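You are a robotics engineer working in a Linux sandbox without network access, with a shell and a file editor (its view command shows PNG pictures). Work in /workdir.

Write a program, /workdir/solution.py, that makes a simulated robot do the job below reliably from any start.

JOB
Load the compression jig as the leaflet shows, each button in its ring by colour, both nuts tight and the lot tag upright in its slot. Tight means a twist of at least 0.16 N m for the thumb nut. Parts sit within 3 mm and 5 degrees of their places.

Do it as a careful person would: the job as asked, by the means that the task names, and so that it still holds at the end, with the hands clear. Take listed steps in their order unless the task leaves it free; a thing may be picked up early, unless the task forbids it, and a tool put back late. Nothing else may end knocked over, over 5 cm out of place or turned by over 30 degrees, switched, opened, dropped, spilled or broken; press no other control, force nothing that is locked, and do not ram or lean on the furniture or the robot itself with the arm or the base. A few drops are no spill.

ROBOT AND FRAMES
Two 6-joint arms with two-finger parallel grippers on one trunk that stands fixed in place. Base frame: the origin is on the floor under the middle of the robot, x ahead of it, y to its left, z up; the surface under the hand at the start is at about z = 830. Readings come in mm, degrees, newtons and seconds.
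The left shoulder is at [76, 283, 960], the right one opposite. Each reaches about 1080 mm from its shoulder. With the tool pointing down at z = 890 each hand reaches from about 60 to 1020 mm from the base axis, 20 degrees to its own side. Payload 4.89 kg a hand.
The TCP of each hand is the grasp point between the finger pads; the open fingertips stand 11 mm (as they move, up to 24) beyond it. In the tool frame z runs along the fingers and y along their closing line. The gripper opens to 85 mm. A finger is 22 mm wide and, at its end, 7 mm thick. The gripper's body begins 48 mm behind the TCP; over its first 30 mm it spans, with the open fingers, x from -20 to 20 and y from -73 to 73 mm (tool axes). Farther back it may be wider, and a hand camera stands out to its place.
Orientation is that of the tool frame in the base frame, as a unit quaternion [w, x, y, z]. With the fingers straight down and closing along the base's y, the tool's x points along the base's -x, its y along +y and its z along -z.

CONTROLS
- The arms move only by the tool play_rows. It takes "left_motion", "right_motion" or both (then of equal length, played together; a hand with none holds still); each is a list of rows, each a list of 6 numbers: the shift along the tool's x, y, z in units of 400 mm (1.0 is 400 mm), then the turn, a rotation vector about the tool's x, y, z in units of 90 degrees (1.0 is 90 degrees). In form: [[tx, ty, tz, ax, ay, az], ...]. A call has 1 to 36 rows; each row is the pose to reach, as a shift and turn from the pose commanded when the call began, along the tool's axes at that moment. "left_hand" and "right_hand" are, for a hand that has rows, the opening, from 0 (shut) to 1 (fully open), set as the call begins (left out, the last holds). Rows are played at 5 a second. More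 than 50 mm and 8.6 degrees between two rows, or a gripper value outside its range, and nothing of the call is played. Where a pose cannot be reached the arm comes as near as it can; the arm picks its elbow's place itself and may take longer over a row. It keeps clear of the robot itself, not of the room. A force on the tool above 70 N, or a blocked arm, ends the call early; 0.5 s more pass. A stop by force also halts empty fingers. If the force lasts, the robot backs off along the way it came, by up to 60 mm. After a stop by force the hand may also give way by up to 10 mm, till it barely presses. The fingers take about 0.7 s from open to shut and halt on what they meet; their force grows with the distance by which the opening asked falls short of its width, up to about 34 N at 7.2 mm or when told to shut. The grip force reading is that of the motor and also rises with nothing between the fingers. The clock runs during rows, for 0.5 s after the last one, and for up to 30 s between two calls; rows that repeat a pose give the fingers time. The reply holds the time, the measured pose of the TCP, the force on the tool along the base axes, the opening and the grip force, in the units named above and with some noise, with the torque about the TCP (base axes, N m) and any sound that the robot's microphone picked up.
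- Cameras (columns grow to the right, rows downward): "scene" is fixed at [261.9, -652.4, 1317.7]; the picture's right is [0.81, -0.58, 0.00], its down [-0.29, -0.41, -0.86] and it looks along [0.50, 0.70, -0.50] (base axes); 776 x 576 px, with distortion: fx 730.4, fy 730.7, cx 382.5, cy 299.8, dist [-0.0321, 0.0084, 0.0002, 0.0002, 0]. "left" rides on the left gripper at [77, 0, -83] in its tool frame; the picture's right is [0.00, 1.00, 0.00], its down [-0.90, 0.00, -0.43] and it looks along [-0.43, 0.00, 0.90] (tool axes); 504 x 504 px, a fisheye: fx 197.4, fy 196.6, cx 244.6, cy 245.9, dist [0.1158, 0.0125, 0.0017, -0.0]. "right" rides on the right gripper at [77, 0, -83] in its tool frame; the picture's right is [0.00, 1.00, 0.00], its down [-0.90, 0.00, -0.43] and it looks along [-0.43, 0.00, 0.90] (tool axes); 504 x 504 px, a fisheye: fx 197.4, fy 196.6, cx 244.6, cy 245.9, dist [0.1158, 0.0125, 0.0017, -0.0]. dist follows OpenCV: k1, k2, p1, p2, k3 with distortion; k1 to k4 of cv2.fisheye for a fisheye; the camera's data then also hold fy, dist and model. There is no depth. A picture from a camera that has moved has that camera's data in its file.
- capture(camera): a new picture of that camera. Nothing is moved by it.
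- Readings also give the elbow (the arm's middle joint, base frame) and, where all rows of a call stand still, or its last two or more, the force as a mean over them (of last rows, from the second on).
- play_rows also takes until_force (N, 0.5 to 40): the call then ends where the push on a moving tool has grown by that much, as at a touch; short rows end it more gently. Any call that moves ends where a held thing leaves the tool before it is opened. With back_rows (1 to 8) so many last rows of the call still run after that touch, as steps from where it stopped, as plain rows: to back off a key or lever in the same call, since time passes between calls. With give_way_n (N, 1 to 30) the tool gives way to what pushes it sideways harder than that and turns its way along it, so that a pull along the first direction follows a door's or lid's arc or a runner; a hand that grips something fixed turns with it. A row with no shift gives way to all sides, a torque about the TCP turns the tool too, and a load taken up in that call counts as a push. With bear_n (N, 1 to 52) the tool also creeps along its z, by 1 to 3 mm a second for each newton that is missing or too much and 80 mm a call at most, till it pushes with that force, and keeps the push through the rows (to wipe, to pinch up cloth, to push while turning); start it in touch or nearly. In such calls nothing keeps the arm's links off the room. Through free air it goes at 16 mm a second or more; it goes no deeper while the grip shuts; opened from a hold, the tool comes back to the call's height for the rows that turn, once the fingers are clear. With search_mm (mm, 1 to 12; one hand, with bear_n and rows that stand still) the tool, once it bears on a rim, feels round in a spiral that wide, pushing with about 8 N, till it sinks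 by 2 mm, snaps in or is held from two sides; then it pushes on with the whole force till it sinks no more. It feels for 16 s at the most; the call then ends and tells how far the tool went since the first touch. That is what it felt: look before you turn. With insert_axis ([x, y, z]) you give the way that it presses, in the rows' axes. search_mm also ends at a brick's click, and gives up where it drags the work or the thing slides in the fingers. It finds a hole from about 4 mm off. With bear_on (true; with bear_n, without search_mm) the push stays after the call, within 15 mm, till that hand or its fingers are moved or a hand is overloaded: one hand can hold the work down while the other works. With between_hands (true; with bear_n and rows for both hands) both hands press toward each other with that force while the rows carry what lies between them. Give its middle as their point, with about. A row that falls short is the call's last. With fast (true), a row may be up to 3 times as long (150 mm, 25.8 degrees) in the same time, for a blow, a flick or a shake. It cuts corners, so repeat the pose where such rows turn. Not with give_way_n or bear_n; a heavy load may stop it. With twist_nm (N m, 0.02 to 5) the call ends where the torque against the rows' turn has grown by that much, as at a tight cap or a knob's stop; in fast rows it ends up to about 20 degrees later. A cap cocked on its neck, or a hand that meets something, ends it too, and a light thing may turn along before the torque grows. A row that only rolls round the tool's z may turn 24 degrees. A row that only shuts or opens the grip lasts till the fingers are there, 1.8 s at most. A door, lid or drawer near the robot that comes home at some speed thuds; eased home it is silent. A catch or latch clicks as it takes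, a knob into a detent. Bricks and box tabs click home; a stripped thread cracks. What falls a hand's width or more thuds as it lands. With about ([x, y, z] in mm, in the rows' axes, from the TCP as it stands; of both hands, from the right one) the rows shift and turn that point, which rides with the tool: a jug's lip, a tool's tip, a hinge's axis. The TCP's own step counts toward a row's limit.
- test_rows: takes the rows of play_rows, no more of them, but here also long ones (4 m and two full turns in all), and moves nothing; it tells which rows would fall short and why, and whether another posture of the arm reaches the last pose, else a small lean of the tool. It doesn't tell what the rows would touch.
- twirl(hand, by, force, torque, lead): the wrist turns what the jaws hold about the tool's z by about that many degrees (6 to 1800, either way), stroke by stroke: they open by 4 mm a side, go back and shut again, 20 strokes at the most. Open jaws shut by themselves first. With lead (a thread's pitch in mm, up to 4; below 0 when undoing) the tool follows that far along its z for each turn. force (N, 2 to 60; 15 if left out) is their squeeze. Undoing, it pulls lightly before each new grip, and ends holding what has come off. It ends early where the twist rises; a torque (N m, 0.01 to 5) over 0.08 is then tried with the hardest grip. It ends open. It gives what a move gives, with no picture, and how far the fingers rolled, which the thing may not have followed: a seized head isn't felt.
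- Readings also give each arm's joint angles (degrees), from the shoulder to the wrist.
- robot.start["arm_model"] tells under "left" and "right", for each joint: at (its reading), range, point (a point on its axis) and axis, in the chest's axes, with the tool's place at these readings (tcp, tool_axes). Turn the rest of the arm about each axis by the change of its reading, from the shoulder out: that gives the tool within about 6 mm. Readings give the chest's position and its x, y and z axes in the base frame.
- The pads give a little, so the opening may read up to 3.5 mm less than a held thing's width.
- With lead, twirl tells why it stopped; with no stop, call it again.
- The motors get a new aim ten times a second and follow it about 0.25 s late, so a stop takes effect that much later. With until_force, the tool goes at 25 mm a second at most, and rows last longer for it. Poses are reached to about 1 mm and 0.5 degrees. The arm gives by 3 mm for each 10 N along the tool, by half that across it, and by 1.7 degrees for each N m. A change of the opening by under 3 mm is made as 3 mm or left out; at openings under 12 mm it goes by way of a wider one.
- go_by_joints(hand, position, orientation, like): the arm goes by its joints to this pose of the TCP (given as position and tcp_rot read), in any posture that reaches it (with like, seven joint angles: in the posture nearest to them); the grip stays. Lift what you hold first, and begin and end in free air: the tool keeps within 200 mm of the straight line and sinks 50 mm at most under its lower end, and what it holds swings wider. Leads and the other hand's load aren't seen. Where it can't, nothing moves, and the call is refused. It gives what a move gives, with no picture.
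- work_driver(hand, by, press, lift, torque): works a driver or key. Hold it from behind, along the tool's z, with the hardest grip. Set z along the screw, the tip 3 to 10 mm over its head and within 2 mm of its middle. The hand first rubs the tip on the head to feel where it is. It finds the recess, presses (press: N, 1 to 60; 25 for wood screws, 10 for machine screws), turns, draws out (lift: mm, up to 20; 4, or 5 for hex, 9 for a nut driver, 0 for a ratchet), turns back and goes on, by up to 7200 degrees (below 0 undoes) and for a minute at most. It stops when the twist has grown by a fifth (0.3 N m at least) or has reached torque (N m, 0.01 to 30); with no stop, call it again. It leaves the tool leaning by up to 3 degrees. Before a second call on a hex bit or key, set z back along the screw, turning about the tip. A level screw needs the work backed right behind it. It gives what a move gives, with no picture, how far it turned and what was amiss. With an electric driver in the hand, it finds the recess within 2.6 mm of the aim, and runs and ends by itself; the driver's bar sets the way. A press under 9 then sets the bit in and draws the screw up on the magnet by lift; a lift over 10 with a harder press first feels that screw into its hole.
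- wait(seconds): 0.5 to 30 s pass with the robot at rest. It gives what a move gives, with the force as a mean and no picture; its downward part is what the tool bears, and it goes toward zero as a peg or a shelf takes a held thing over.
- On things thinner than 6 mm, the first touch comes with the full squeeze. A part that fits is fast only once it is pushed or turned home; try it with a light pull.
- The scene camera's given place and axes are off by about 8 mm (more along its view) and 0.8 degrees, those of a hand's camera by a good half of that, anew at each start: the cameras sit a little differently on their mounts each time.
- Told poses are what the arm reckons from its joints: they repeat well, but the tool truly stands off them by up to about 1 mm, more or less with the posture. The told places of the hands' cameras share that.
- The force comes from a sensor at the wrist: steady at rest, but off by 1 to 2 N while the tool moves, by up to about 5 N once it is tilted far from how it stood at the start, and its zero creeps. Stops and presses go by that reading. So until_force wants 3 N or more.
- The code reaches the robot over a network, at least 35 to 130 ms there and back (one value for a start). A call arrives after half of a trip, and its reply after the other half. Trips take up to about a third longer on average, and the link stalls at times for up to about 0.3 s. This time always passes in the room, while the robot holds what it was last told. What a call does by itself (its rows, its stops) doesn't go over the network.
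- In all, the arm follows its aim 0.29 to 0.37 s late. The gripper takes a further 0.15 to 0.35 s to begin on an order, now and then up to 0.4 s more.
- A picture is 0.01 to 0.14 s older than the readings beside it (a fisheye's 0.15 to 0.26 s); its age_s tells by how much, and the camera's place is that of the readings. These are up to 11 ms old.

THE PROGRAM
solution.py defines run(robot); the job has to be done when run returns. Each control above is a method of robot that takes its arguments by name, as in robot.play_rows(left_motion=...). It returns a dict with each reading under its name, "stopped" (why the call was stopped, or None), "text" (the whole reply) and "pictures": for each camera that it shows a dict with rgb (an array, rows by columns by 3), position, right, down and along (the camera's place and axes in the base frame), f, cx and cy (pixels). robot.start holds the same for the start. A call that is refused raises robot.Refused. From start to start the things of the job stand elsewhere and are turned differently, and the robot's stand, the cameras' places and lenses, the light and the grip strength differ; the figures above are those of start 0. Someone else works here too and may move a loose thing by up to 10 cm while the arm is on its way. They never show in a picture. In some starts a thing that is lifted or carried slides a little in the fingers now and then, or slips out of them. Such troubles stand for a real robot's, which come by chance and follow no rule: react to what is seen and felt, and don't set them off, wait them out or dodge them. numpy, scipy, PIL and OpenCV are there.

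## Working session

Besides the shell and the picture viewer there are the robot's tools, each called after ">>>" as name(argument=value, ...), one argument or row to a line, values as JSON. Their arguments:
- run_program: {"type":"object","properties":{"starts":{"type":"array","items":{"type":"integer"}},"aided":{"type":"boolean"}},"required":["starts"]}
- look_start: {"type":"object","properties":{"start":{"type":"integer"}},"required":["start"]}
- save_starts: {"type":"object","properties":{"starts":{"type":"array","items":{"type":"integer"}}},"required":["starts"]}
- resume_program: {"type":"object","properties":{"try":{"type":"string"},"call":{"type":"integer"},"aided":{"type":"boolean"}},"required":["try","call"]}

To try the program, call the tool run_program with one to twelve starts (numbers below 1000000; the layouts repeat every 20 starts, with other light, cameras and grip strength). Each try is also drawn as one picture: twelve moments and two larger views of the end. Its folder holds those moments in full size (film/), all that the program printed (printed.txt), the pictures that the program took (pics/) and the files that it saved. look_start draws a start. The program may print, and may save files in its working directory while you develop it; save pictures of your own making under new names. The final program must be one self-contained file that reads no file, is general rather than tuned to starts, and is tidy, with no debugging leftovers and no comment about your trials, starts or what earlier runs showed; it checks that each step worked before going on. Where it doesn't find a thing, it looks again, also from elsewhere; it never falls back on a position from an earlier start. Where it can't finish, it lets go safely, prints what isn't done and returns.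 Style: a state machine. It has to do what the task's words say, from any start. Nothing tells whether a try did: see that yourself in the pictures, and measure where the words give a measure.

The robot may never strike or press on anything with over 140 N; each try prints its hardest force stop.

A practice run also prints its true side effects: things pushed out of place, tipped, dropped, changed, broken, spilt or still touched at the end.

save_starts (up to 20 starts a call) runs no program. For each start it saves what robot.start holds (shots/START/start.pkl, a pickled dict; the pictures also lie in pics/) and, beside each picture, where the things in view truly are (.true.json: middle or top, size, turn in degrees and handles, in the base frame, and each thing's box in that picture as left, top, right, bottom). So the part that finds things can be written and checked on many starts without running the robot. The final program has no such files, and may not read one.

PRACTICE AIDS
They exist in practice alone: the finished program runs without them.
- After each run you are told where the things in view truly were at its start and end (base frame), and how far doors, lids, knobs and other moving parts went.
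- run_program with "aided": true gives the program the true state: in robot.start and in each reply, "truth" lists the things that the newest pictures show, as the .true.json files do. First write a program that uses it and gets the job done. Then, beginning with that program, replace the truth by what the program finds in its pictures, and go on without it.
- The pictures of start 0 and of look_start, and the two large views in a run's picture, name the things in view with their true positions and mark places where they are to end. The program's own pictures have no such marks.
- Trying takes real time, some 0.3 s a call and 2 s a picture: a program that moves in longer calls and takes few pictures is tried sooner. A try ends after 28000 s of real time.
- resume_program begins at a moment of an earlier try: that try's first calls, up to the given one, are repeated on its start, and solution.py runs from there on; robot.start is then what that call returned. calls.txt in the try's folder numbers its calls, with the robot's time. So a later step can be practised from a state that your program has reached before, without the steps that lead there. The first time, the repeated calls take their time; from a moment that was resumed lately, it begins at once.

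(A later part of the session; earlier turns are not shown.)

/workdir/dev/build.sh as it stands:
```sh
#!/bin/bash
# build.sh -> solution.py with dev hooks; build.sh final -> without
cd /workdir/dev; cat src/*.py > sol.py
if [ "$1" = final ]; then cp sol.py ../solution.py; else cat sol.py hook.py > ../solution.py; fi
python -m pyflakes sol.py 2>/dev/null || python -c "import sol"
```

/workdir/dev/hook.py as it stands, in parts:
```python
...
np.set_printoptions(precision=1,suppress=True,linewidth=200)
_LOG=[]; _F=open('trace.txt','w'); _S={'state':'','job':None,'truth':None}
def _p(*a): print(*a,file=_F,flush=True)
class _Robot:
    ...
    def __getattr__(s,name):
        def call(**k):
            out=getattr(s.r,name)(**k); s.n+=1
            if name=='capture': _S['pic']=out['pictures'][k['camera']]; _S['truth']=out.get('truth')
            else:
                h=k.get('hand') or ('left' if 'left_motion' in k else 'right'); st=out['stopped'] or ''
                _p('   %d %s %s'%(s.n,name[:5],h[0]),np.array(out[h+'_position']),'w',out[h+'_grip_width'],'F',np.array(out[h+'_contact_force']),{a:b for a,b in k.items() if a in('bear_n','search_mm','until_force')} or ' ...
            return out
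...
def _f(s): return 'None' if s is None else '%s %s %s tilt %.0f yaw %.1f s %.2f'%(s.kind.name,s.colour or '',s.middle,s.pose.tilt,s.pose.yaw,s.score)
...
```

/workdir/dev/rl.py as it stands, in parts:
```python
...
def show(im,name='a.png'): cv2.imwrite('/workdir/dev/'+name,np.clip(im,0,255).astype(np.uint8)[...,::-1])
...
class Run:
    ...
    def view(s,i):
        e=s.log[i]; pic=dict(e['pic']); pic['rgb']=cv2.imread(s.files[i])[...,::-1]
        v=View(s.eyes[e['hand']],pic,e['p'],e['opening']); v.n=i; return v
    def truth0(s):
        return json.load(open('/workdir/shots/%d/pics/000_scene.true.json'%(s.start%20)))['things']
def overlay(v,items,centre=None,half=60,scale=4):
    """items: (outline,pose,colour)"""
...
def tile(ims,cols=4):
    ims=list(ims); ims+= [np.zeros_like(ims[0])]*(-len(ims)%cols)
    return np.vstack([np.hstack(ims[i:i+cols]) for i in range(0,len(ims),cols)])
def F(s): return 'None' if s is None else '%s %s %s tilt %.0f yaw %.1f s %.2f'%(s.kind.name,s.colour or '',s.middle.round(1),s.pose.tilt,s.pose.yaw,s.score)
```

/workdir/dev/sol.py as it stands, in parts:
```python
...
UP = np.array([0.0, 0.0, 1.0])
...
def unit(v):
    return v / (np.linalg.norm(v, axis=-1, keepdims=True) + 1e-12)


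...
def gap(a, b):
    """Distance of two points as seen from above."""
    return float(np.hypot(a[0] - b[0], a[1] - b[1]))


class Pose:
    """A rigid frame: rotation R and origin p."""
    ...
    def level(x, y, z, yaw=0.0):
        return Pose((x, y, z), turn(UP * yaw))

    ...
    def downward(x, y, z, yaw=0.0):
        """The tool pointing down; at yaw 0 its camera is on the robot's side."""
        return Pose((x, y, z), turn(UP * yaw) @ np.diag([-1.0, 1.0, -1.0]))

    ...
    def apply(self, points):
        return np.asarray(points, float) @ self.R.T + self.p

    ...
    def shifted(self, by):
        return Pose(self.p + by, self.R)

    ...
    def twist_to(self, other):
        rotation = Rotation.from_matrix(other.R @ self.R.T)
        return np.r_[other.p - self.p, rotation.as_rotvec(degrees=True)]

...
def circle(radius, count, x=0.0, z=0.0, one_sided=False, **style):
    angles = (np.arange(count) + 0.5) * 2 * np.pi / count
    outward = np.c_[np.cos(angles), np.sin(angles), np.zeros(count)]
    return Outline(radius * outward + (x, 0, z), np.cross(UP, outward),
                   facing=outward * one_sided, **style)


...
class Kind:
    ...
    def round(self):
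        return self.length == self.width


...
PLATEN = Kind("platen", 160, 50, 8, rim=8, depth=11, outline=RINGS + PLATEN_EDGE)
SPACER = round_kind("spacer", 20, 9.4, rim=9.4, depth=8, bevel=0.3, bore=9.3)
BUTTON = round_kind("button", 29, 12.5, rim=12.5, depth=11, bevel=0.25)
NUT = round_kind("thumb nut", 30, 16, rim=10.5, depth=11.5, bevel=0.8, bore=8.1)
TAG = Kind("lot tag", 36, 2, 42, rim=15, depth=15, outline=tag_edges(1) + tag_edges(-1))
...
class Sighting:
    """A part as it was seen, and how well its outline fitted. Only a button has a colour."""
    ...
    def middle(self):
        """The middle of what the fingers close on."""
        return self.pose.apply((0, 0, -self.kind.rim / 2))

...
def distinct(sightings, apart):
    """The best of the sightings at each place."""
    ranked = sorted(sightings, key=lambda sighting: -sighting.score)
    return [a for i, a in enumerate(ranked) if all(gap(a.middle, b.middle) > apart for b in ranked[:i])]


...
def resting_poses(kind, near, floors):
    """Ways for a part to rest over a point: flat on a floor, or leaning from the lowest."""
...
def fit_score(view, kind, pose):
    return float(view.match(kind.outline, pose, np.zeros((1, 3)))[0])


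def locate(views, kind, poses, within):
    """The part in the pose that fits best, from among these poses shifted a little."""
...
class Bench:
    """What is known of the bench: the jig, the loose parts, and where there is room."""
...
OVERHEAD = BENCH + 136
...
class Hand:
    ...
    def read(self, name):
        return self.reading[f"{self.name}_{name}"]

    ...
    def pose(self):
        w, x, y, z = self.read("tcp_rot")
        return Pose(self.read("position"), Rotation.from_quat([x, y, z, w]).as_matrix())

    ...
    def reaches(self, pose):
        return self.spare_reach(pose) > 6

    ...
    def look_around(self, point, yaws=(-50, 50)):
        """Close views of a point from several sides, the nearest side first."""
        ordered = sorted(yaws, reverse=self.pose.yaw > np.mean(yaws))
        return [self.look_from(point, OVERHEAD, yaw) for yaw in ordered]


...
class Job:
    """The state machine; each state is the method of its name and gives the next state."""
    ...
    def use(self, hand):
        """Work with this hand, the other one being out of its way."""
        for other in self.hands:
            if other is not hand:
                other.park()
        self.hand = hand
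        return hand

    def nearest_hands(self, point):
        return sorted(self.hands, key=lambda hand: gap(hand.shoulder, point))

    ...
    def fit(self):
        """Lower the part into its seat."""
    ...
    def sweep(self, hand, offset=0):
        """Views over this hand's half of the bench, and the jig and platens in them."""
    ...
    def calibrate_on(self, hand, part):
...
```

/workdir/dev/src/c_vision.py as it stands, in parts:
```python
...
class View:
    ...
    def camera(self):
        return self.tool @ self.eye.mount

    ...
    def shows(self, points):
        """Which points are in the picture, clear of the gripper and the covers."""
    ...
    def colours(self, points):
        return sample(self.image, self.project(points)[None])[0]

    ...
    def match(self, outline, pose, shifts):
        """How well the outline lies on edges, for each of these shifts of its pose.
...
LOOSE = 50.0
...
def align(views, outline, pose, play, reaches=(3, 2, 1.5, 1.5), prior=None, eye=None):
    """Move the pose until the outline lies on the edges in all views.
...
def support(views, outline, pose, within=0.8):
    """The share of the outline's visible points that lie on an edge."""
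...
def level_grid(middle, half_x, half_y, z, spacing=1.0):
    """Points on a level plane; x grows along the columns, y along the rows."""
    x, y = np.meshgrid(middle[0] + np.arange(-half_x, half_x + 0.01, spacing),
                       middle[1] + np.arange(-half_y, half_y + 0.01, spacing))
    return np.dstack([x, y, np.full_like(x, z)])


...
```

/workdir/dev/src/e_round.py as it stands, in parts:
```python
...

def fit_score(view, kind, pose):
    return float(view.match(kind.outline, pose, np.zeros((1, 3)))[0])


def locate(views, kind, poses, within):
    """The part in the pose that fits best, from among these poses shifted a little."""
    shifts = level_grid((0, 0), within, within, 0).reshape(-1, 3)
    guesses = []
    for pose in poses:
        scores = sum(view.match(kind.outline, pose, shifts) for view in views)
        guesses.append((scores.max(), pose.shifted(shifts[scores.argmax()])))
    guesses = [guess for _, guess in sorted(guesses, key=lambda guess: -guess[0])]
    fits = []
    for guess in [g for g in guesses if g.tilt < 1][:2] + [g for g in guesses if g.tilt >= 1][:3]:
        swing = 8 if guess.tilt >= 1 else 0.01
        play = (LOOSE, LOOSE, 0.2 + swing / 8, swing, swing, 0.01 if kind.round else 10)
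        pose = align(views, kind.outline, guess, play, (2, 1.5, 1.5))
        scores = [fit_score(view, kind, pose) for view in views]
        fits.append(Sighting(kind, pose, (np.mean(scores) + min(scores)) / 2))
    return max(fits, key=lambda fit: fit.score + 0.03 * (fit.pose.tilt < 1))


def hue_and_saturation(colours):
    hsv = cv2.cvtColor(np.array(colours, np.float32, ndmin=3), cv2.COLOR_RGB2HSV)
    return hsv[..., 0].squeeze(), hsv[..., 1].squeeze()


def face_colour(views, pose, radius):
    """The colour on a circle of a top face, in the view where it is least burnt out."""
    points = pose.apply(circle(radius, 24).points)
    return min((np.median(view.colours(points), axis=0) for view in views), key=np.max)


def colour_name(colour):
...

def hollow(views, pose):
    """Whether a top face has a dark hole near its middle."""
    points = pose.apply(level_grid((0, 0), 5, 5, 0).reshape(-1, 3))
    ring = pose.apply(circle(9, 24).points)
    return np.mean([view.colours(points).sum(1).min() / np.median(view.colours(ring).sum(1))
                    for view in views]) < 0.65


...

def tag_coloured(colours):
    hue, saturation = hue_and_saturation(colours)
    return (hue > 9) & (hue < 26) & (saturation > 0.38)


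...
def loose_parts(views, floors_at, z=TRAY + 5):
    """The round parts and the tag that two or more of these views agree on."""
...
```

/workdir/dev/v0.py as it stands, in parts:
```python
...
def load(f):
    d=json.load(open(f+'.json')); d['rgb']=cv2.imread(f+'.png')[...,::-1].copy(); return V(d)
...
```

View /workdir/dev/a.png

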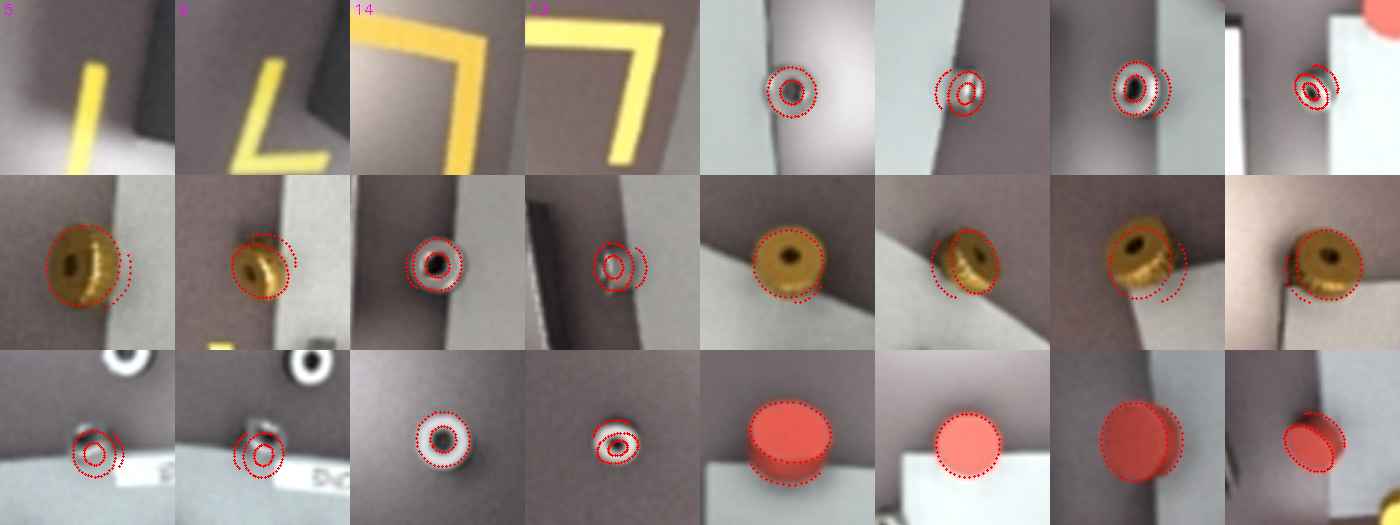

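```bash
cd /workdir/dev && python - <<'E'
p='hook.py'; s=open(p).read()
s=s.replace("""            out=getattr(s.r,name)(**k); s.n+=1
""","""            if s.n>=_CAP or _tm.process_time()>900: raise SystemExit('dev cap reached')
            out=getattr(s.r,name)(**k); s.n+=1
""").replace("_LOG=[];","_CAP=900; _LOG=[];")
open(p,'w').write(s)
E
cat > collect2.py <<'E'

# ===== collection =====
def _collect(j):
    _S['state']='survey'
    for hand in j.hands:
        j.use(hand); _S['state']='survey'
        views,seen=j.sweep(hand); _S['state']='calib'
        near=[part for part in distinct(seen,40) if hand.reaches(Pose.downward(*part.middle[:2],OVERHEAD))]
        _p('seen',[_f(s) for s in distinct(seen,40)])
        for part in sorted(near,key=lambda part:(part.kind is PLATEN,part.middle[0])):
            if not hand.eye.calibrated: j.calibrate_on(hand,part)
        _p(hand.name,'calibrated',hand.eye.calibrated, hand.eye.told_mount.twist_to(hand.eye.mount))
    T={}
    for e in _LOG:
        tr=e['truth']; tr=tr['things'] if isinstance(tr,dict) else tr
        for t in tr or []: T[(t['name'],tuple(t['centre']))]=t
    T=list(T.values()); todo=[t for t in T if t['tilt']>2]
    for name in('lot tag','steel spacer','thumb nut'):
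        todo+=[t for t in T if t['name']==name and t['tilt']<=2][:1]
    todo.sort(key=lambda t:t['centre'][1])
    for t in todo:
        c=np.array(t['centre']); hand=j.use(j.nearest_hands(c)[0]); _S['state']=('close',t['name'],tuple(t['centre']),t['tilt'])
        try: hand.look_around(c,(-90,-30,30,90) if t['tilt']>2 else (-50,50))
        except Setback as e: _p('!!',e)
def run(robot):
    j=Job(_Robot(robot)); _S['job']=j
    try: _collect(j)
    finally:
        _p('END cpu %.0f'%_tm.process_time())
        _pk.dump(dict(log=_LOG,eyes={h.name:[(m.p,m.R) for m in(h.eye.told_mount,h.eye.mount)] for h in j.hands},jig=j.bench.jig and (j.bench.jig.p,j.bench.jig.R)),open('log.pkl','wb'))
E
./build.sh; cat sol.py hook.py collect2.py > ../solution.py; python - <<'E'
import pickle
e=pickle.load(open('/workdir/runs/016_start13/log.pkl','rb'))['log'][3]; print(type(e['truth']), str(e['truth'])[:400])
E
```

```text
<class 'list'> [{'name': 'compression jig', 'centre': [662.0, -82.0, 865.0], 'size': [180.0, 110.0, 71.0], 'yaw': -163.0, 'tilt': 0, 'foot_top_z': [830.0, 901.0]}, {'name': 'steel spacer', 'centre': [506.0, 271.0, 843.0], 'size': [20.0, 20.0, 9.0], 'yaw': 66.0, 'tilt': 0, 'foot_top_z': [838.0, 847.0]}, {'name': 'steel spacer', 'centre': [511.0, -5.0, 835.0], 'size': [20.0, 20.0, 9.0], 'yaw': -116.0, 'tilt': 0, '
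```

>>> run_program(
  starts=[26,27,32,35],
  aided=true,
)

```text
start 26: the program ran to its end; ended at 204 s after 110 calls; force stops 0; side effects: none; picture: runs/017_start26/film.png
truly, at the start (base frame, mm): compression jig middle [780.0, 100.0, 865.0], turned -90.0 degrees; steel spacer middle [870.0, 131.0, 835.0], turned 20.0 degrees; steel spacer middle [629.0, 400.0, 835.0], turned 162.0 degrees; test button middle [834.0, 316.0, 844.0], turned -91.0 degrees; test button middle [778.0, 317.0, 844.0], turned -91.0 degrees; test button middle [664.0, 344.0, 840.0], turned 38.0 degrees; platen middle [753.0, -130.0, 850.0], turned -84.0 degrees; steel spacer middle [899.0, 210.0, 835.0], turned -105.0 degrees; steel spacer middle [603.0, 62.0, 835.0], turned -85.0 degrees; test button middle [756.0, 231.0, 844.0], turned -6.0 degrees; test button middle [809.0, 249.0, 844.0], turned -115.0 degrees; test button middle [802.0, 430.0, 843.0], turned 9.0 degrees; platen middle [841.0, -121.0, 850.0], turned -84.0 degrees; lot tag middle [861.0, -245.0, 859.0], turned 6.0 degrees; thumb nut middle [701.0, -272.0, 842.0], turned 113.0 degrees; thumb nut middle [665.0, -343.0, 838.0], turned -180.0 degrees
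truly, at the end (base frame, mm): compression jig middle [780.0, 100.0, 865.0], turned -90.0 degrees; steel spacer middle [870.0, 131.0, 835.0], turned 20.0 degrees; steel spacer middle [629.0, 400.0, 835.0], turned 162.0 degrees; test button middle [834.0, 316.0, 844.0], turned -91.0 degrees; test button middle [778.0, 317.0, 844.0], turned -91.0 degrees; test button middle [664.0, 344.0, 840.0], turned 38.0 degrees; platen middle [753.0, -130.0, 850.0], turned -84.0 degrees; steel spacer middle [899.0, 210.0, 835.0], turned -105.0 degrees; steel spacer middle [603.0, 62.0, 835.0], turned -85.0 degrees; test button middle [756.0, 231.0, 844.0], turned -6.0 degrees; test button middle [809.0, 249.0, 844.0], turned -115.0 degrees; test button middle [802.0, 430.0, 843.0], turned 9.0 degrees; platen middle [841.0, -121.0, 850.0], turned -84.0 degrees; lot tag middle [861.0, -245.0, 859.0], turned 6.0 degrees; thumb nut middle [701.0, -272.0, 842.0], turned 113.0 degrees; thumb nut middle [665.0, -343.0, 838.0], turned -180.0 degrees

start 27: the program ran to its end; ended at 169 s after 94 calls; force stops 0; side effects: none; picture: runs/017_start27/film.png
truly, at the start (base frame, mm): compression jig middle [780.0, 50.0, 865.0], turned -90.0 degrees; steel spacer middle [779.0, 449.0, 835.0], turned -89.0 degrees; steel spacer middle [891.0, 126.0, 835.0], turned 168.0 degrees; test button middle [854.0, 290.0, 844.0], turned -90.0 degrees; test button middle [745.0, 255.0, 844.0], turned -32.0 degrees; test button middle [749.0, 332.0, 844.0], turned 89.0 degrees; platen middle [783.0, -164.0, 850.0], turned -91.0 degrees; steel spacer middle [690.0, 295.0, 840.0], turned -90.0 degrees; steel spacer middle [654.0, 314.0, 835.0], turned -174.0 degrees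; test button middle [718.0, 187.0, 844.0], turned 146.0 degrees; test button middle [845.0, 203.0, 844.0], turned -24.0 degrees; test button middle [940.0, 335.0, 836.0], turned 15.0 degrees; platen middle [871.0, -165.0, 850.0], turned -91.0 degrees; lot tag middle [877.0, -290.0, 859.0], turned -1.0 degrees; thumb nut middle [679.0, -297.0, 838.0], turned -145.0 degrees; thumb nut middle [770.0, -404.0, 838.0], turned 65.0 degrees
truly, at the end (base frame, mm): compression jig middle [780.0, 50.0, 865.0], turned -90.0 degrees; steel spacer middle [779.0, 449.0, 835.0], turned -89.0 degrees; steel spacer middle [891.0, 126.0, 835.0], turned 168.0 degrees; test button middle [854.0, 290.0, 844.0], turned -90.0 degrees; test button middle [745.0, 255.0, 844.0], turned -32.0 degrees; test button middle [749.0, 332.0, 844.0], turned 89.0 degrees; platen middle [783.0, -164.0, 850.0], turned -91.0 degrees; steel spacer middle [690.0, 295.0, 840.0], turned -90.0 degrees; steel spacer middle [654.0, 314.0, 835.0], turned -174.0 degrees; test button middle [718.0, 187.0, 844.0], turned 146.0 degrees; test button middle [845.0, 203.0, 844.0], turned -24.0 degrees; test button middle [940.0, 335.0, 836.0], turned 15.0 degrees; platen middle [871.0, -165.0, 850.0], turned -91.0 degrees; lot tag middle [877.0, -290.0, 859.0], turned -1.0 degrees; thumb nut middle [679.0, -297.0, 838.0], turned -145.0 degrees; thumb nut middle [770.0, -404.0, 838.0], turned 65.0 degrees

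start 32: the program ran to its end; ended at 184 s after 94 calls; force stops 0; side effects: none; picture: runs/017_start32/film.png
truly, at the start (base frame, mm): compression jig middle [649.0, -2.0, 865.0], turned 88.0 degrees; steel spacer middle [503.0, 361.0, 835.0], turned 114.0 degrees; steel spacer middle [694.0, 358.0, 839.0], turned 155.0 degrees; test button middle [754.0, 240.0, 844.0], turned -90.0 degrees; test button middle [604.0, 235.0, 844.0], turned 162.0 degrees; test button middle [624.0, 422.0, 836.0], turned 142.0 degrees; platen middle [654.0, -230.0, 850.0], turned -90.0 degrees; steel spacer middle [636.0, 124.0, 839.0], turned -1.0 degrees; steel spacer middle [786.0, 76.0, 835.0], turned -127.0 degrees; test button middle [589.0, 160.0, 842.0], turned 50.0 degrees; test button middle [754.0, 175.0, 844.0], turned -90.0 degrees; test button middle [817.0, 369.0, 836.0], turned 168.0 degrees; platen middle [742.0, -230.0, 850.0], turned -90.0 degrees; lot tag middle [750.0, -355.0, 859.0], turned 0.0 degrees; thumb nut middle [536.0, -258.0, 838.0], turned 145.0 degrees; thumb nut middle [722.0, -447.0, 838.0], turned 162.0 degrees
truly, at the end (base frame, mm): compression jig middle [649.0, -2.0, 865.0], turned 88.0 degrees; steel spacer middle [503.0, 361.0, 835.0], turned 114.0 degrees; steel spacer middle [694.0, 358.0, 839.0], turned 155.0 degrees; test button middle [754.0, 240.0, 844.0], turned -90.0 degrees; test button middle [604.0, 235.0, 844.0], turned 162.0 degrees; test button middle [624.0, 422.0, 836.0], turned 142.0 degrees; platen middle [654.0, -230.0, 850.0], turned -90.0 degrees; steel spacer middle [636.0, 124.0, 839.0], turned -1.0 degrees; steel spacer middle [786.0, 76.0, 835.0], turned -127.0 degrees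; test button middle [589.0, 160.0, 842.0], turned 50.0 degrees; test button middle [754.0, 175.0, 844.0], turned -90.0 degrees; test button middle [817.0, 369.0, 836.0], turned 168.0 degrees; platen middle [742.0, -230.0, 850.0], turned -90.0 degrees; lot tag middle [750.0, -355.0, 859.0], turned 0.0 degrees; thumb nut middle [536.0, -258.0, 838.0], turned 145.0 degrees; thumb nut middle [722.0, -447.0, 838.0], turned 162.0 degrees

start 35: the program ran to its end; ended at 148 s after 78 calls; force stops 0; side effects: none; picture: runs/017_start35/film.png
truly, at the start (base frame, mm): compression jig middle [630.0, -50.0, 865.0], turned -90.0 degrees; steel spacer middle [577.0, 203.0, 843.0], turned -176.0 degrees; steel spacer middle [461.0, 239.0, 835.0], turned -14.0 degrees; test button middle [743.0, 209.0, 844.0], turned -110.0 degrees; test button middle [638.0, 200.0, 844.0], turned 127.0 degrees; test button middle [666.0, 274.0, 844.0], turned -135.0 degrees; platen middle [634.0, -288.0, 850.0], turned -94.0 degrees; steel spacer middle [760.0, -19.0, 835.0], turned 89.0 degrees; steel spacer middle [414.0, -78.0, 835.0], turned -1.0 degrees; test button middle [667.0, 134.0, 844.0], turned -86.0 degrees; test button middle [736.0, 64.0, 836.0], turned -25.0 degrees; test button middle [779.0, 302.0, 836.0], turned 92.0 degrees; platen middle [722.0, -295.0, 850.0], turned -94.0 degrees; lot tag middle [720.0, -420.0, 859.0], turned -4.0 degrees; thumb nut middle [407.0, -300.0, 838.0], turned 73.0 degrees; thumb nut middle [648.0, -447.0, 842.0], turned 94.0 degrees
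truly, at the end (base frame, mm): compression jig middle [630.0, -50.0, 865.0], turned -90.0 degrees; steel spacer middle [577.0, 203.0, 843.0], turned -176.0 degrees; steel spacer middle [461.0, 239.0, 835.0], turned -14.0 degrees; test button middle [743.0, 209.0, 844.0], turned -110.0 degrees; test button middle [638.0, 200.0, 844.0], turned 127.0 degrees; test button middle [666.0, 274.0, 844.0], turned -135.0 degrees; platen middle [634.0, -288.0, 850.0], turned -94.0 degrees; steel spacer middle [760.0, -19.0, 835.0], turned 89.0 degrees; steel spacer middle [414.0, -78.0, 835.0], turned -1.0 degrees; test button middle [667.0, 134.0, 844.0], turned -86.0 degrees; test button middle [736.0, 64.0, 836.0], turned -25.0 degrees; test button middle [779.0, 302.0, 836.0], turned 92.0 degrees; platen middle [722.0, -295.0, 850.0], turned -94.0 degrees; lot tag middle [720.0, -420.0, 859.0], turned -4.0 degrees; thumb nut middle [407.0, -300.0, 838.0], turned 73.0 degrees; thumb nut middle [648.0, -447.0, 842.0], turned 94.0 degrees
```

```bash
cd /workdir; grep -h "calibrated\|END\|!!" runs/017_*/trace.txt; ls -d runs/017*
```

```text
left calibrated True [ 0.4  1.4 -1.9 -0.3  0.   0.1]
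right calibrated True [ 6.  -0.4  0.5 -0.7 -0.   0.3]
END cpu 9
left calibrated True [ 2.8  3.1 -3.5  0.1  0.1  0.4]
right calibrated True [ 3.7 -1.1 -2.7 -0.4 -0.3 -0.1]
END cpu 9
left calibrated True [ 3.   5.9 -9.5 -0.7 -0.4 -0.2]
right calibrated True [ 2.4 -0.8  3.8  0.  -0.3 -0.1]
END cpu 7
left calibrated True [-6.5  1.8 -3.6 -0.1 -0.   0. ]
right calibrated True [-4.5  2.5 -4.3 -0.3 -0.2 -0.2]
END cpu 6
runs/017_start26
runs/017_start27
runs/017_start32
runs/017_start35
```

```bash
cd /workdir/dev
cat > u4.py <<'E'
from rl import *
ims=[]
for d in sorted(glob.glob('/workdir/runs/017_*')):
    r=Run(d); groups={}
    for i,e in enumerate(r.log):
        if e['state'][0]=='close': groups.setdefault(e['state'],[]).append(i)
    for (_,name,c,tilt),idx in groups.items():
        if tilt<3: continue
        vs=[r.view(i) for i in idx]; p=np.array(c)
        fits=[locate(vs,k,resting_poses(k,p,[830,838]),9) for k in(SPACER,BUTTON,NUT)]
        print(r.start,name,c,tilt,'|',' | '.join('%s t%.0f s%.2f d%.1f'%(s.kind.name[:3],s.pose.tilt,s.score,gap(s.middle,c)) for s in fits))
        s=fits[['steel spacer','test button','thumb nut'].index(name)]
        if name!='test button':
            for v in vs: ims.append(overlay(v,[],p,25,3.5))
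            for v in vs: ims.append(overlay(v,[(s.kind.outline,s.pose,(255,0,0))],p,25,3.5))
show(tile(ims,8))
E
python u4.py
```

```text
26 thumb nut (701.0, -272.0, 842.0) 44 | spa t0 s0.36 d6.9 | but t22 s0.58 d1.5 | thu t46 s0.60 d3.0
26 test button (664.0, 344.0, 840.0) 20 | spa t0 s0.23 d5.5 | but t0 s0.75 d1.3 | thu t0 s0.48 d1.5
26 test button (802.0, 430.0, 843.0) 36 | spa t0 s0.21 d5.0 | but t33 s0.65 d1.2 | thu t33 s0.41 d0.8
27 steel spacer (690.0, 295.0, 840.0) 43 | spa t37 s0.48 d0.7 | but t30 s0.27 d5.1 | thu t24 s0.27 d4.0
32 steel spacer (636.0, 124.0, 839.0) 36 | spa t35 s0.45 d0.6 | but t35 s0.25 d9.5 | thu t0 s0.24 d3.8
32 test button (589.0, 160.0, 842.0) 27 | spa t0 s0.24 d6.0 | but t24 s0.75 d0.9 | thu t0 s0.47 d1.1
32 steel spacer (694.0, 358.0, 839.0) 31 | spa t30 s0.65 d1.8 | but t0 s0.29 d4.0 | thu t0 s0.27 d1.7
35 thumb nut (648.0, -447.0, 842.0) 46 | spa t41 s0.29 d2.8 | but t18 s0.55 d0.8 | thu t48 s0.41 d2.0
```

View /workdir/dev/a.png

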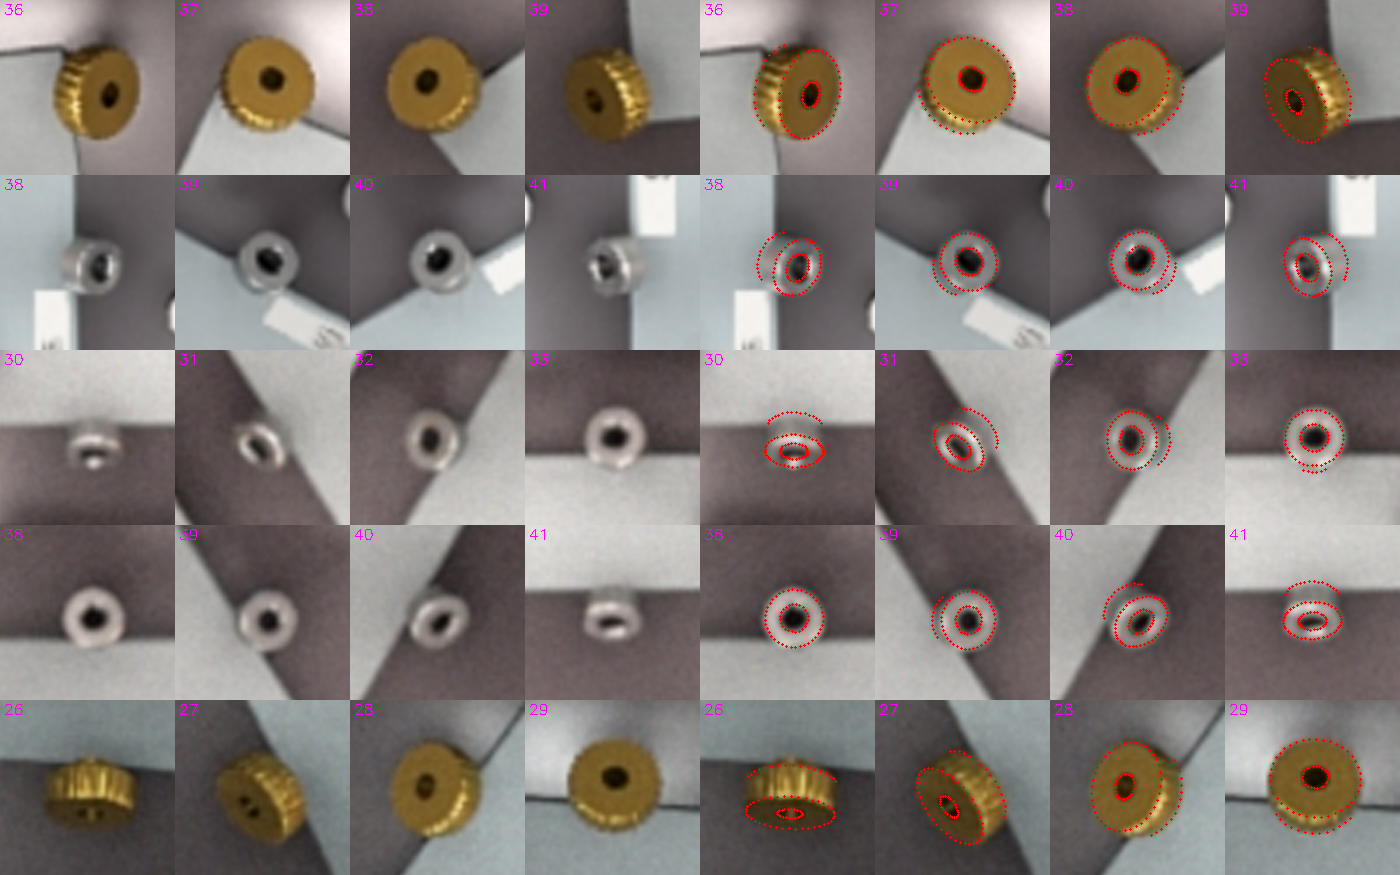

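```bash
cd /workdir/dev && cat > u5.py <<'E'
from rl import *
r=Run('017_start26'); ims=[]
idx=[i for i,e in enumerate(r.log) if e['state'][0]=='close' and e['state'][3]==20]
vs=[r.view(i) for i in idx]; p=np.array([664,344,840.])
shifts=level_grid((0,0),9,9,0).reshape(-1,3); G=[]
for pose in resting_poses(BUTTON,p,[830,838]):
    sc=sum(v.match(BUTTON.outline,pose,shifts) for v in vs); G.append((sc.max()/4,pose.shifted(shifts[sc.argmax()])))
G.sort(key=lambda g:-g[0])
for s,g in G[:6]:
    sw=8 if g.tilt>1 else .01
    q=align(vs,BUTTON.outline,g,(50,50,.2+sw/8,sw,sw,.01),(2,1.5,1.5))
    q2=align(vs,BUTTON.outline,g,(50,50,3,15,15,.01),(2,1.5,1.5))
    for a in(q,q2): print('%.2f'%s,g.p,'%.0f'%g.tilt,'->',a.p,'%.0f'%a.tilt,np.round([fit_score(v,BUTTON,a) for v in vs],2),'%.2f'%support(vs,BUTTON.outline,a,.5))
for v in vs: ims.append(overlay(v,[],p,25,5))
for v in vs: ims.append(overlay(v,[(BUTTON.outline,locate(vs,BUTTON,resting_poses(BUTTON,p,[830,838]),9).pose,(255,0,0))],p,25,5))
show(tile(ims,4))
E
python u5.py
```

```text
0.80 [661.86 343.   846.71] 20 -> [662.73 342.88 845.97] 18 [0.82 0.76 0.77 0.82] 0.95
0.80 [661.86 343.   846.71] 20 -> [662.74 342.88 845.96] 18 [0.82 0.76 0.77 0.82] 0.95
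0.78 [662.15 343.07 846.71] 20 -> [662.74 342.88 845.96] 18 [0.82 0.77 0.77 0.82] 0.95
0.78 [662.15 343.07 846.71] 20 -> [662.74 342.87 845.95] 18 [0.82 0.77 0.77 0.82] 0.95
0.78 [662.15 342.93 846.71] 20 -> [662.74 342.87 845.98] 18 [0.82 0.77 0.77 0.82] 0.94
0.78 [662.15 342.93 846.71] 20 -> [662.75 342.87 845.96] 18 [0.82 0.77 0.77 0.82] 0.94
0.75 [664.  343.  842.5] 0 -> [663.36 342.84 843.03] 0 [0.77 0.75 0.75 0.75] 0.48
0.75 [664.  343.  842.5] 0 -> [662.74 342.87 845.94] 17 [0.82 0.76 0.77 0.82] 0.94
0.74 [661.93 342.15 846.71] 20 -> [662.75 342.86 845.99] 17 [0.82 0.76 0.77 0.82] 0.94
0.74 [661.93 342.15 846.71] 20 -> [662.74 342.87 845.96] 18 [0.82 0.76 0.77 0.82] 0.94
0.73 [661.93 343.85 846.71] 20 -> [662.74 342.88 845.96] 18 [0.82 0.77 0.78 0.82] 0.95
0.73 [661.93 343.85 846.71] 20 -> [662.74 342.87 845.94] 18 [0.82 0.77 0.78 0.82] 0.94
```

View /workdir/dev/a.png

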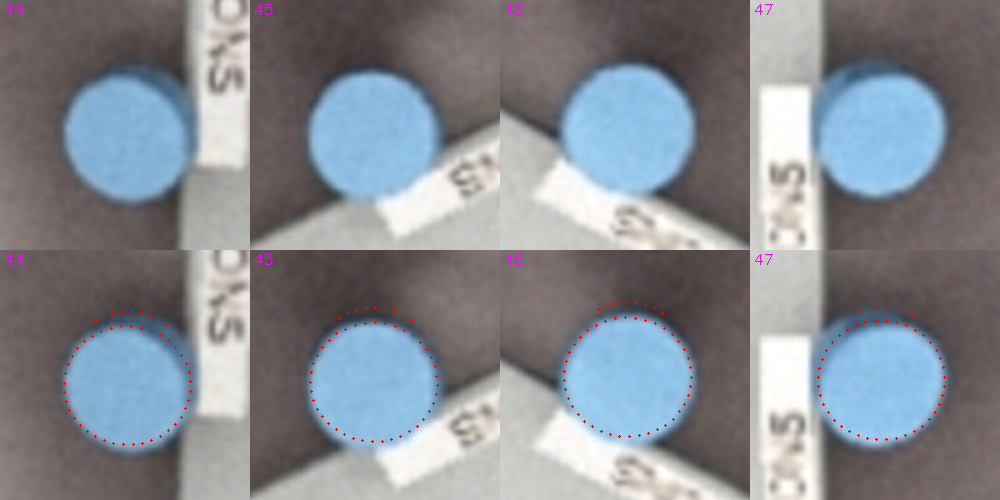

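```bash
cd /workdir/dev && python - <<'E'
p='src/e_round.py'; s=open(p).read()
def rep(a,b,new):
    global s
    i=s.index(a); j=s.index(b,i); s=s[:i]+new+s[j:]
rep('def fit_score(','def hue_and','''def fit_score(view, kind, pose):
    """How well the part's outline fits, from about 0 to 1."""
    directions = view.match(kind.outline, pose, np.zeros((1, 3)))[0]
    return float(directions * (0.5 + 0.5 * support([view], kind.outline, pose, within=0.5)))


def locate(views, kind, poses, within):
    """The part in the pose that fits best, from among these poses shifted a little."""
    shifts = level_grid((0, 0), within, within, 0).reshape(-1, 3)
    guesses = []
    for pose in poses:
        scores = sum(view.match(kind.outline, pose, shifts) for view in views)
        guesses.append((scores.max(), pose.shifted(shifts[scores.argmax()])))
    guesses = [guess for _, guess in sorted(guesses, key=lambda guess: -guess[0])]
    fits = []
    for guess in [g for g in guesses if g.tilt < 1][:2] + [g for g in guesses if g.tilt >= 1][:3]:
        swing = 8 if guess.tilt >= 1 else 0.01
        play = (LOOSE, LOOSE, 0.2 + swing / 8, swing, swing, 0.01 if kind.round else 10)
        pose = align(views, kind.outline, guess, play, (2, 1.5, 1.5))
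        if guess.tilt < 1 or 10 < pose.tilt < 60:
            scores = [fit_score(view, kind, pose) for view in views]
            fits.append(Sighting(kind, pose, (np.mean(scores) + min(scores)) / 2))
    return max(fits, key=lambda fit: fit.score + 0.02 * (fit.pose.tilt < 1))


''')
rep('def hollow(','def tag_coloured','''def hollow(views, part):
    """Whether a view shows a dark hole well inside the part's top face."""
    inside = part.pose.apply(circle(0.1, 1).points + level_grid((0, 0), 9, 9, 0).reshape(-1, 3))
    inside = inside[np.linalg.norm(inside - part.pose.p, axis=1) < part.kind.width / 2 - 6]
    face = part.pose.apply(circle(part.kind.width / 2 - 2.5, 24).points)
    return min(view.colours(inside).sum(1).min() / np.median(view.colours(face).sum(1))
               for view in views) < 0.55


def identify_round(views, near, floors, kinds=(SPACER, BUTTON), within=9):
    """The round part near a point, if there is one; a button with a hole is a nut."""
    found = max((locate(views, kind, resting_poses(kind, near, floors), within) for kind in kinds),
                key=lambda sighting: sighting.score)
    if found.kind is BUTTON and hollow(views, found):
        found = locate(views, NUT, resting_poses(NUT, near, floors), within)
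    colour = face_colour(views, found.pose, (found.kind.width + found.kind.bore) / 4)
    if found.kind is BUTTON:
        found.colour = colour_name(colour)
        return found if found.score > 0.35 else None
    metal = colour_name(colour) == "yellow" if found.kind is NUT else hue_and_saturation(colour)[1] < 0.25
    return found if metal and found.score > 0.15 and hollow(views, found) else None


''')
s=s.replace("part.pose.apply(circle(0.1, 1).points + level_grid((0, 0), 9, 9, 0).reshape(-1, 3))","part.pose.apply(level_grid((0, 0), 9, 9, 0).reshape(-1, 3))")
open(p,'w').write(s)
E
./build.sh; cat > u2.py <<'E'
# survey precision / recall
from rl import *
KN={'steel spacer':'spacer','test button':'button','thumb nut':'thumb nut','lot tag':'lot tag','platen':'platen'}
def evaluate(name,views,jig,T):
    b=Bench(); b.jig=jig; t0=time.process_time()
    b.stock=[Sighting(PLATEN,Pose.level(*t['centre'][:2],854,t['yaw']),1) for t in T if t['name']=='platen']
    found=loose_parts(views,b.floors_at)
    used=set(); out=[]; sc=[]
    for t in T:
        if t['name'] in('platen','compression jig'): continue
        m=[f for f in found if gap(f.middle,t['centre'])<8]
        if not m: out.append('MISS %s %s t%d'%(t['name'],t['centre'],t['tilt'])); continue
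        used.add(m[0]); sc.append((round(m[0].score,2),m[0].kind.name[:3],t['tilt']))
        if m[0].kind.name!=KN[t['name']] or abs(m[0].pose.tilt-t['tilt'])>12: out.append('WRONG %s t%d as %s'%(t['name'],t['tilt'],F(m[0])))
    out+=['FP '+F(f) for f in found if f not in used]
    print(name,'cpu %.0f'%(time.process_time()-t0),'low',[(float(a),b,c) for a,b,c in sorted(sc)[:3]],''.join(sorted(f.colour[0] for f in found if f.colour and f in used))); 
    for o in out: print('    ',o)
def truth(r):
    T={}
    for e in r.log:
        if e['state']=='survey':
            for t in e['truth'] or []: T[(t['name'],tuple(t['centre']))]=t
    return list(T.values()) or r.truth0()
def one(d):
    r=Run(d); V=[r.view(i) for i,e in enumerate(r.log) if e['state']=='survey']
    evaluate(d[-11:],[v for v in V if v.tool.p[2]>1030],r.jig,truth(r))
if __name__=='__main__':
    from multiprocessing import Pool
    cv2.setNumThreads(1)
    ds=[d for a in sys.argv[1:] for d in sorted(glob.glob('/workdir/runs/%s*'%a))]
    with Pool(2) as P: P.map(one,ds,1)
E
export OMP_NUM_THREADS=1 OPENBLAS_NUM_THREADS=1; python u2.py 016 017
```

```text
(no output)
```

```bash
cd /workdir/dev && sed -i 's/    for o in out: print(.    .,o)/    for o in out: print("    ",o)\n    sys.stdout.flush()/' u2.py && export OMP_NUM_THREADS=1 OPENBLAS_NUM_THREADS=1; python u2.py 016 017
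```

```text
016_start13 cpu 53 low [(0.54, 'but', 0), (0.57, 'spa', 0), (0.58, 'lot', 0)] bgrwwy
     FP thumb nut  [ 320.6 -121.2  838.1] tilt 13 yaw -0.1 s 0.28
     FP thumb nut  [322.1 -89.9 841.1] tilt 15 yaw 1.0 s 0.25
     FP spacer  [695.2 -25.5 858.6] tilt 52 yaw -9.1 s 0.22
     FP spacer  [724.5 -21.8 841.1] tilt 55 yaw -1.9 s 0.21
017_start26 cpu 73 low [(0.48, 'thu', 44), (0.57, 'but', 36), (0.61, 'lot', 0)] bgrwwy
     FP spacer  [747.5 -62.4 845.7] tilt 35 yaw 7.3 s 0.24
     FP thumb nut  [460.1  57.8 844.4] tilt 47 yaw 0.1 s 0.21
     FP thumb nut  [465.5  16.7 842.2] tilt 32 yaw -0.0 s 0.21
     FP thumb nut  [461.2 172.6 846.1] tilt 52 yaw -10.8 s 0.19
     FP thumb nut  [460.7 132.  847.9] tilt 51 yaw -10.3 s 0.18
     FP thumb nut  [460.5  76.1 843.4] tilt 46 yaw 0.0 s 0.18
     FP thumb nut  [459.9 113.3 843.5] tilt 47 yaw -9.2 s 0.17
     FP spacer  [1036.   -42.3  841.8] tilt 36 yaw -7.8 s 0.17
     FP spacer  [835.5 -54.6 842.7] tilt 0 yaw 0.0 s 0.15
     FP spacer  [733.8 146.1 852.4] tilt 0 yaw 0.0 s 0.15
017_start32 cpu 48 low [(0.31, 'spa', 36), (0.47, 'but', 0), (0.49, 'spa', 31)] bgprwy
     FP lot tag  [923.9 220.6 872.5] tilt 0 yaw -6.6 s 0.60
     FP thumb nut  [369.4 -74.9 841.6] tilt 19 yaw -0.0 s 0.21
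     FP spacer  [ 741.9 -164.9  842.8] tilt 0 yaw -0.0 s 0.19
     FP spacer  [691.8 -51.  854.5] tilt 33 yaw 1.3 s 0.16
017_start27 cpu 69 low [(0.2, 'spa', 43), (0.62, 'lot', 0), (0.68, 'but', 0)] bgrwwy
     FP button pink [1029.8 -275.   843.3] tilt 37 yaw 0.2 s 0.39
     FP spacer  [1084.7 -346.1  838.7] tilt 33 yaw 3.4 s 0.35
     FP spacer  [1136.3 -281.5  839.6] tilt 20 yaw -1.7 s 0.26
     FP thumb nut  [466.1  11.  842.9] tilt 32 yaw -4.5 s 0.26
     FP thumb nut  [466.4 -28.  843.2] tilt 35 yaw 5.0 s 0.24
     FP spacer  [783.9 -99.1 843. ] tilt 0 yaw -0.0 s 0.20
     FP thumb nut  [466.1  87.9 843.6] tilt 30 yaw -0.0 s 0.19
     FP spacer  [874.7 -98.2 842.9] tilt 0 yaw 0.0 s 0.19
     FP thumb nut  [466.2  36.  843.1] tilt 41 yaw -5.4 s 0.17
     FP thumb nut  [466.   63.6 842.8] tilt 34 yaw -4.7 s 0.17
     FP thumb nut  [1024.7  139.2  848.7] tilt 0 yaw 0.0 s 0.17
     FP thumb nut  [465.6 118.  842.2] tilt 31 yaw -0.0 s 0.17
     FP thumb nut  [459.5 140.9 843.8] tilt 56 yaw -12.2 s 0.16
017_start35 cpu 50 low [(0.39, 'thu', 46), (0.53, 'spa', 0), (0.57, 'spa', 0)] bgrwwy
     FP button white [ 921.5 -432.9  846.1] tilt 49 yaw 0.2 s 0.64
     FP button white [ 923.4 -460.7  846.3] tilt 50 yaw 0.2 s 0.43
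     FP button white [ 945.8 -417.8  845.2] tilt 47 yaw -0.0 s 0.38
     FP button pink [ 841.  -402.6  846.4] tilt 41 yaw 0.1 s 0.37
     FP thumb nut  [323.4 -92.3 841.1] tilt 17 yaw -1.3 s 0.26
     FP thumb nut  [ 321.4 -133.9  839.6] tilt 14 yaw -2.2 s 0.22
     FP thumb nut  [321.6 -77.5 838.9] tilt 15 yaw 0.1 s 0.20
     FP spacer  [584.4  -3.3 852.5] tilt 0 yaw -0.0 s 0.20
     FP spacer  [582.8  25.  855.7] tilt 30 yaw -0.1 s 0.17
     FP spacer  [ 640.2 -222.6  842.7] tilt 0 yaw -0.0 s 0.16
```

```bash
cd /workdir/dev && cat > u6.py <<'E'
from rl import *
from u2 import truth
def near(views,p):
    s=[v for v in views if v.shows(level_grid(p,14,14,p[2],14)).all()]; s.sort(key=lambda v:gap(v.camera.p,p)); return s[:2]+[v for v in s[2:3] if gap(v.camera.p,p)<220]
ims=[]
for run,p,k in [('017_start35',(921.5,-432.9,846),BUTTON),('017_start27',(1029.8,-275,843),BUTTON),('017_start27',(1084.7,-346,840),SPACER),('017_start32',(923.9,220.6,872),TAG),('017_start27',(466,11,842),NUT),('017_start35',(841,-402.6,846),BUTTON)]:
    r=Run(run); V=[r.view(i) for i,e in enumerate(r.log) if e['state']=='survey']; p=np.array(p,float); vs=near(V,p)
    s=locate(vs,k,resting_poses(k,p,[830,838]),9); print(F(s),len(vs),[round(gap(v.camera.p,p)) for v in vs])
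    for v in (vs*2)[:3]: ims.append(overlay(v,[(k.outline,s.pose,(255,0,0))],p,40,2.5))
show(tile(ims,6))
# colours of pink / white
for d in sorted(glob.glob('/workdir/runs/017*'))+['016']:
    r=Run(d); V=[r.view(i) for i,e in enumerate(r.log) if e['state']=='survey'][:26]
    for t in truth(r):
        if t['name']=='test button':
            p=np.array(t['centre'],float); vs=near(V,p); top=Pose(p+UP*6.2)
            c=face_colour(vs,top,7)
            if colour_name(c) in('white','pink'):
                side=[np.median(v.colours(p+unit((v.camera.p-p)*(1,1,0))*14.5+np.array([[0,0,z] for z in(-2,0,2)])),0).round() for v in V if v.shows(p) and 120<gap(v.camera.p,p)<330]
                print(r.start,t['tilt'],c.round(),'side',np.round([hue_and_saturation(s)[1] for s in side],2),np.round([(s[0]-s[1])/s[0] for s in side],2))
E
python u6.py
```

```text
button  [ 921.6 -432.5  846. ] tilt 49 yaw 0.2 s 0.63 2 [239, 257]
button  [1029.2 -274.6  844. ] tilt 37 yaw 0.2 s 0.37 2 [172, 202]
spacer  [1084.7 -346.1  838.5] tilt 33 yaw 3.3 s 0.34 2 [225, 249]
lot tag  [881.  220.3 872.5] tilt 0 yaw -0.8 s 0.46 2 [228, 420]
thumb nut  [466.2  10.7 842.7] tilt 32 yaw -4.5 s 0.26 2 [70, 89]
button  [ 841.  -402.6  846.4] tilt 41 yaw 0.0 s 0.38 2 [154, 206]
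26 0 [243. 227. 230.] side [0.38 0.24 0.31] [0.38 0.24 0.31]
26 0 [242. 240. 236.] side [0.1  0.1  0.09 0.1  0.1 ] [0.03 0.04 0.05 0.03 0.03]
27 0 [212. 188. 196.] side [0.32 0.3  0.34 0.26] [0.32 0.3  0.34 0.26]
27 0 [211. 209. 206.] side [0.03 0.04 0.04 0.03 0.03 0.05] [-0.01  0.01 -0.01 -0.01  0.01  0.01]
32 0 [254. 216. 222.] side [0.32 0.33 0.38 0.27 0.41] [0.32 0.33 0.38 0.27 0.41]
32 0 [254. 254. 254.] side [0.1  0.13 0.14 0.12 0.13 0.13] [0.05 0.07 0.08 0.06 0.07 0.07]
35 0 [254. 231. 237.] side [0.26 0.3  0.32 0.2 ] [0.26 0.3  0.32 0.2 ]
35 0 [255. 254. 254.] side [0.02 0.08 0.09 0.04] [0.   0.   0.04 0.  ]
13 0 [245. 212. 220.] side [0.2  0.29 0.29 0.35 0.33 0.32 0.34 0.39] [0.2  0.29 0.29 0.35 0.33 0.32 0.34 0.39]
13 0 [232. 232. 231.] side [0.04 0.08 0.05 0.07 0.05 0.15 0.15 0.13] [-0.02  0.02  0.01  0.02  0.    0.06  0.06  0.04]
```

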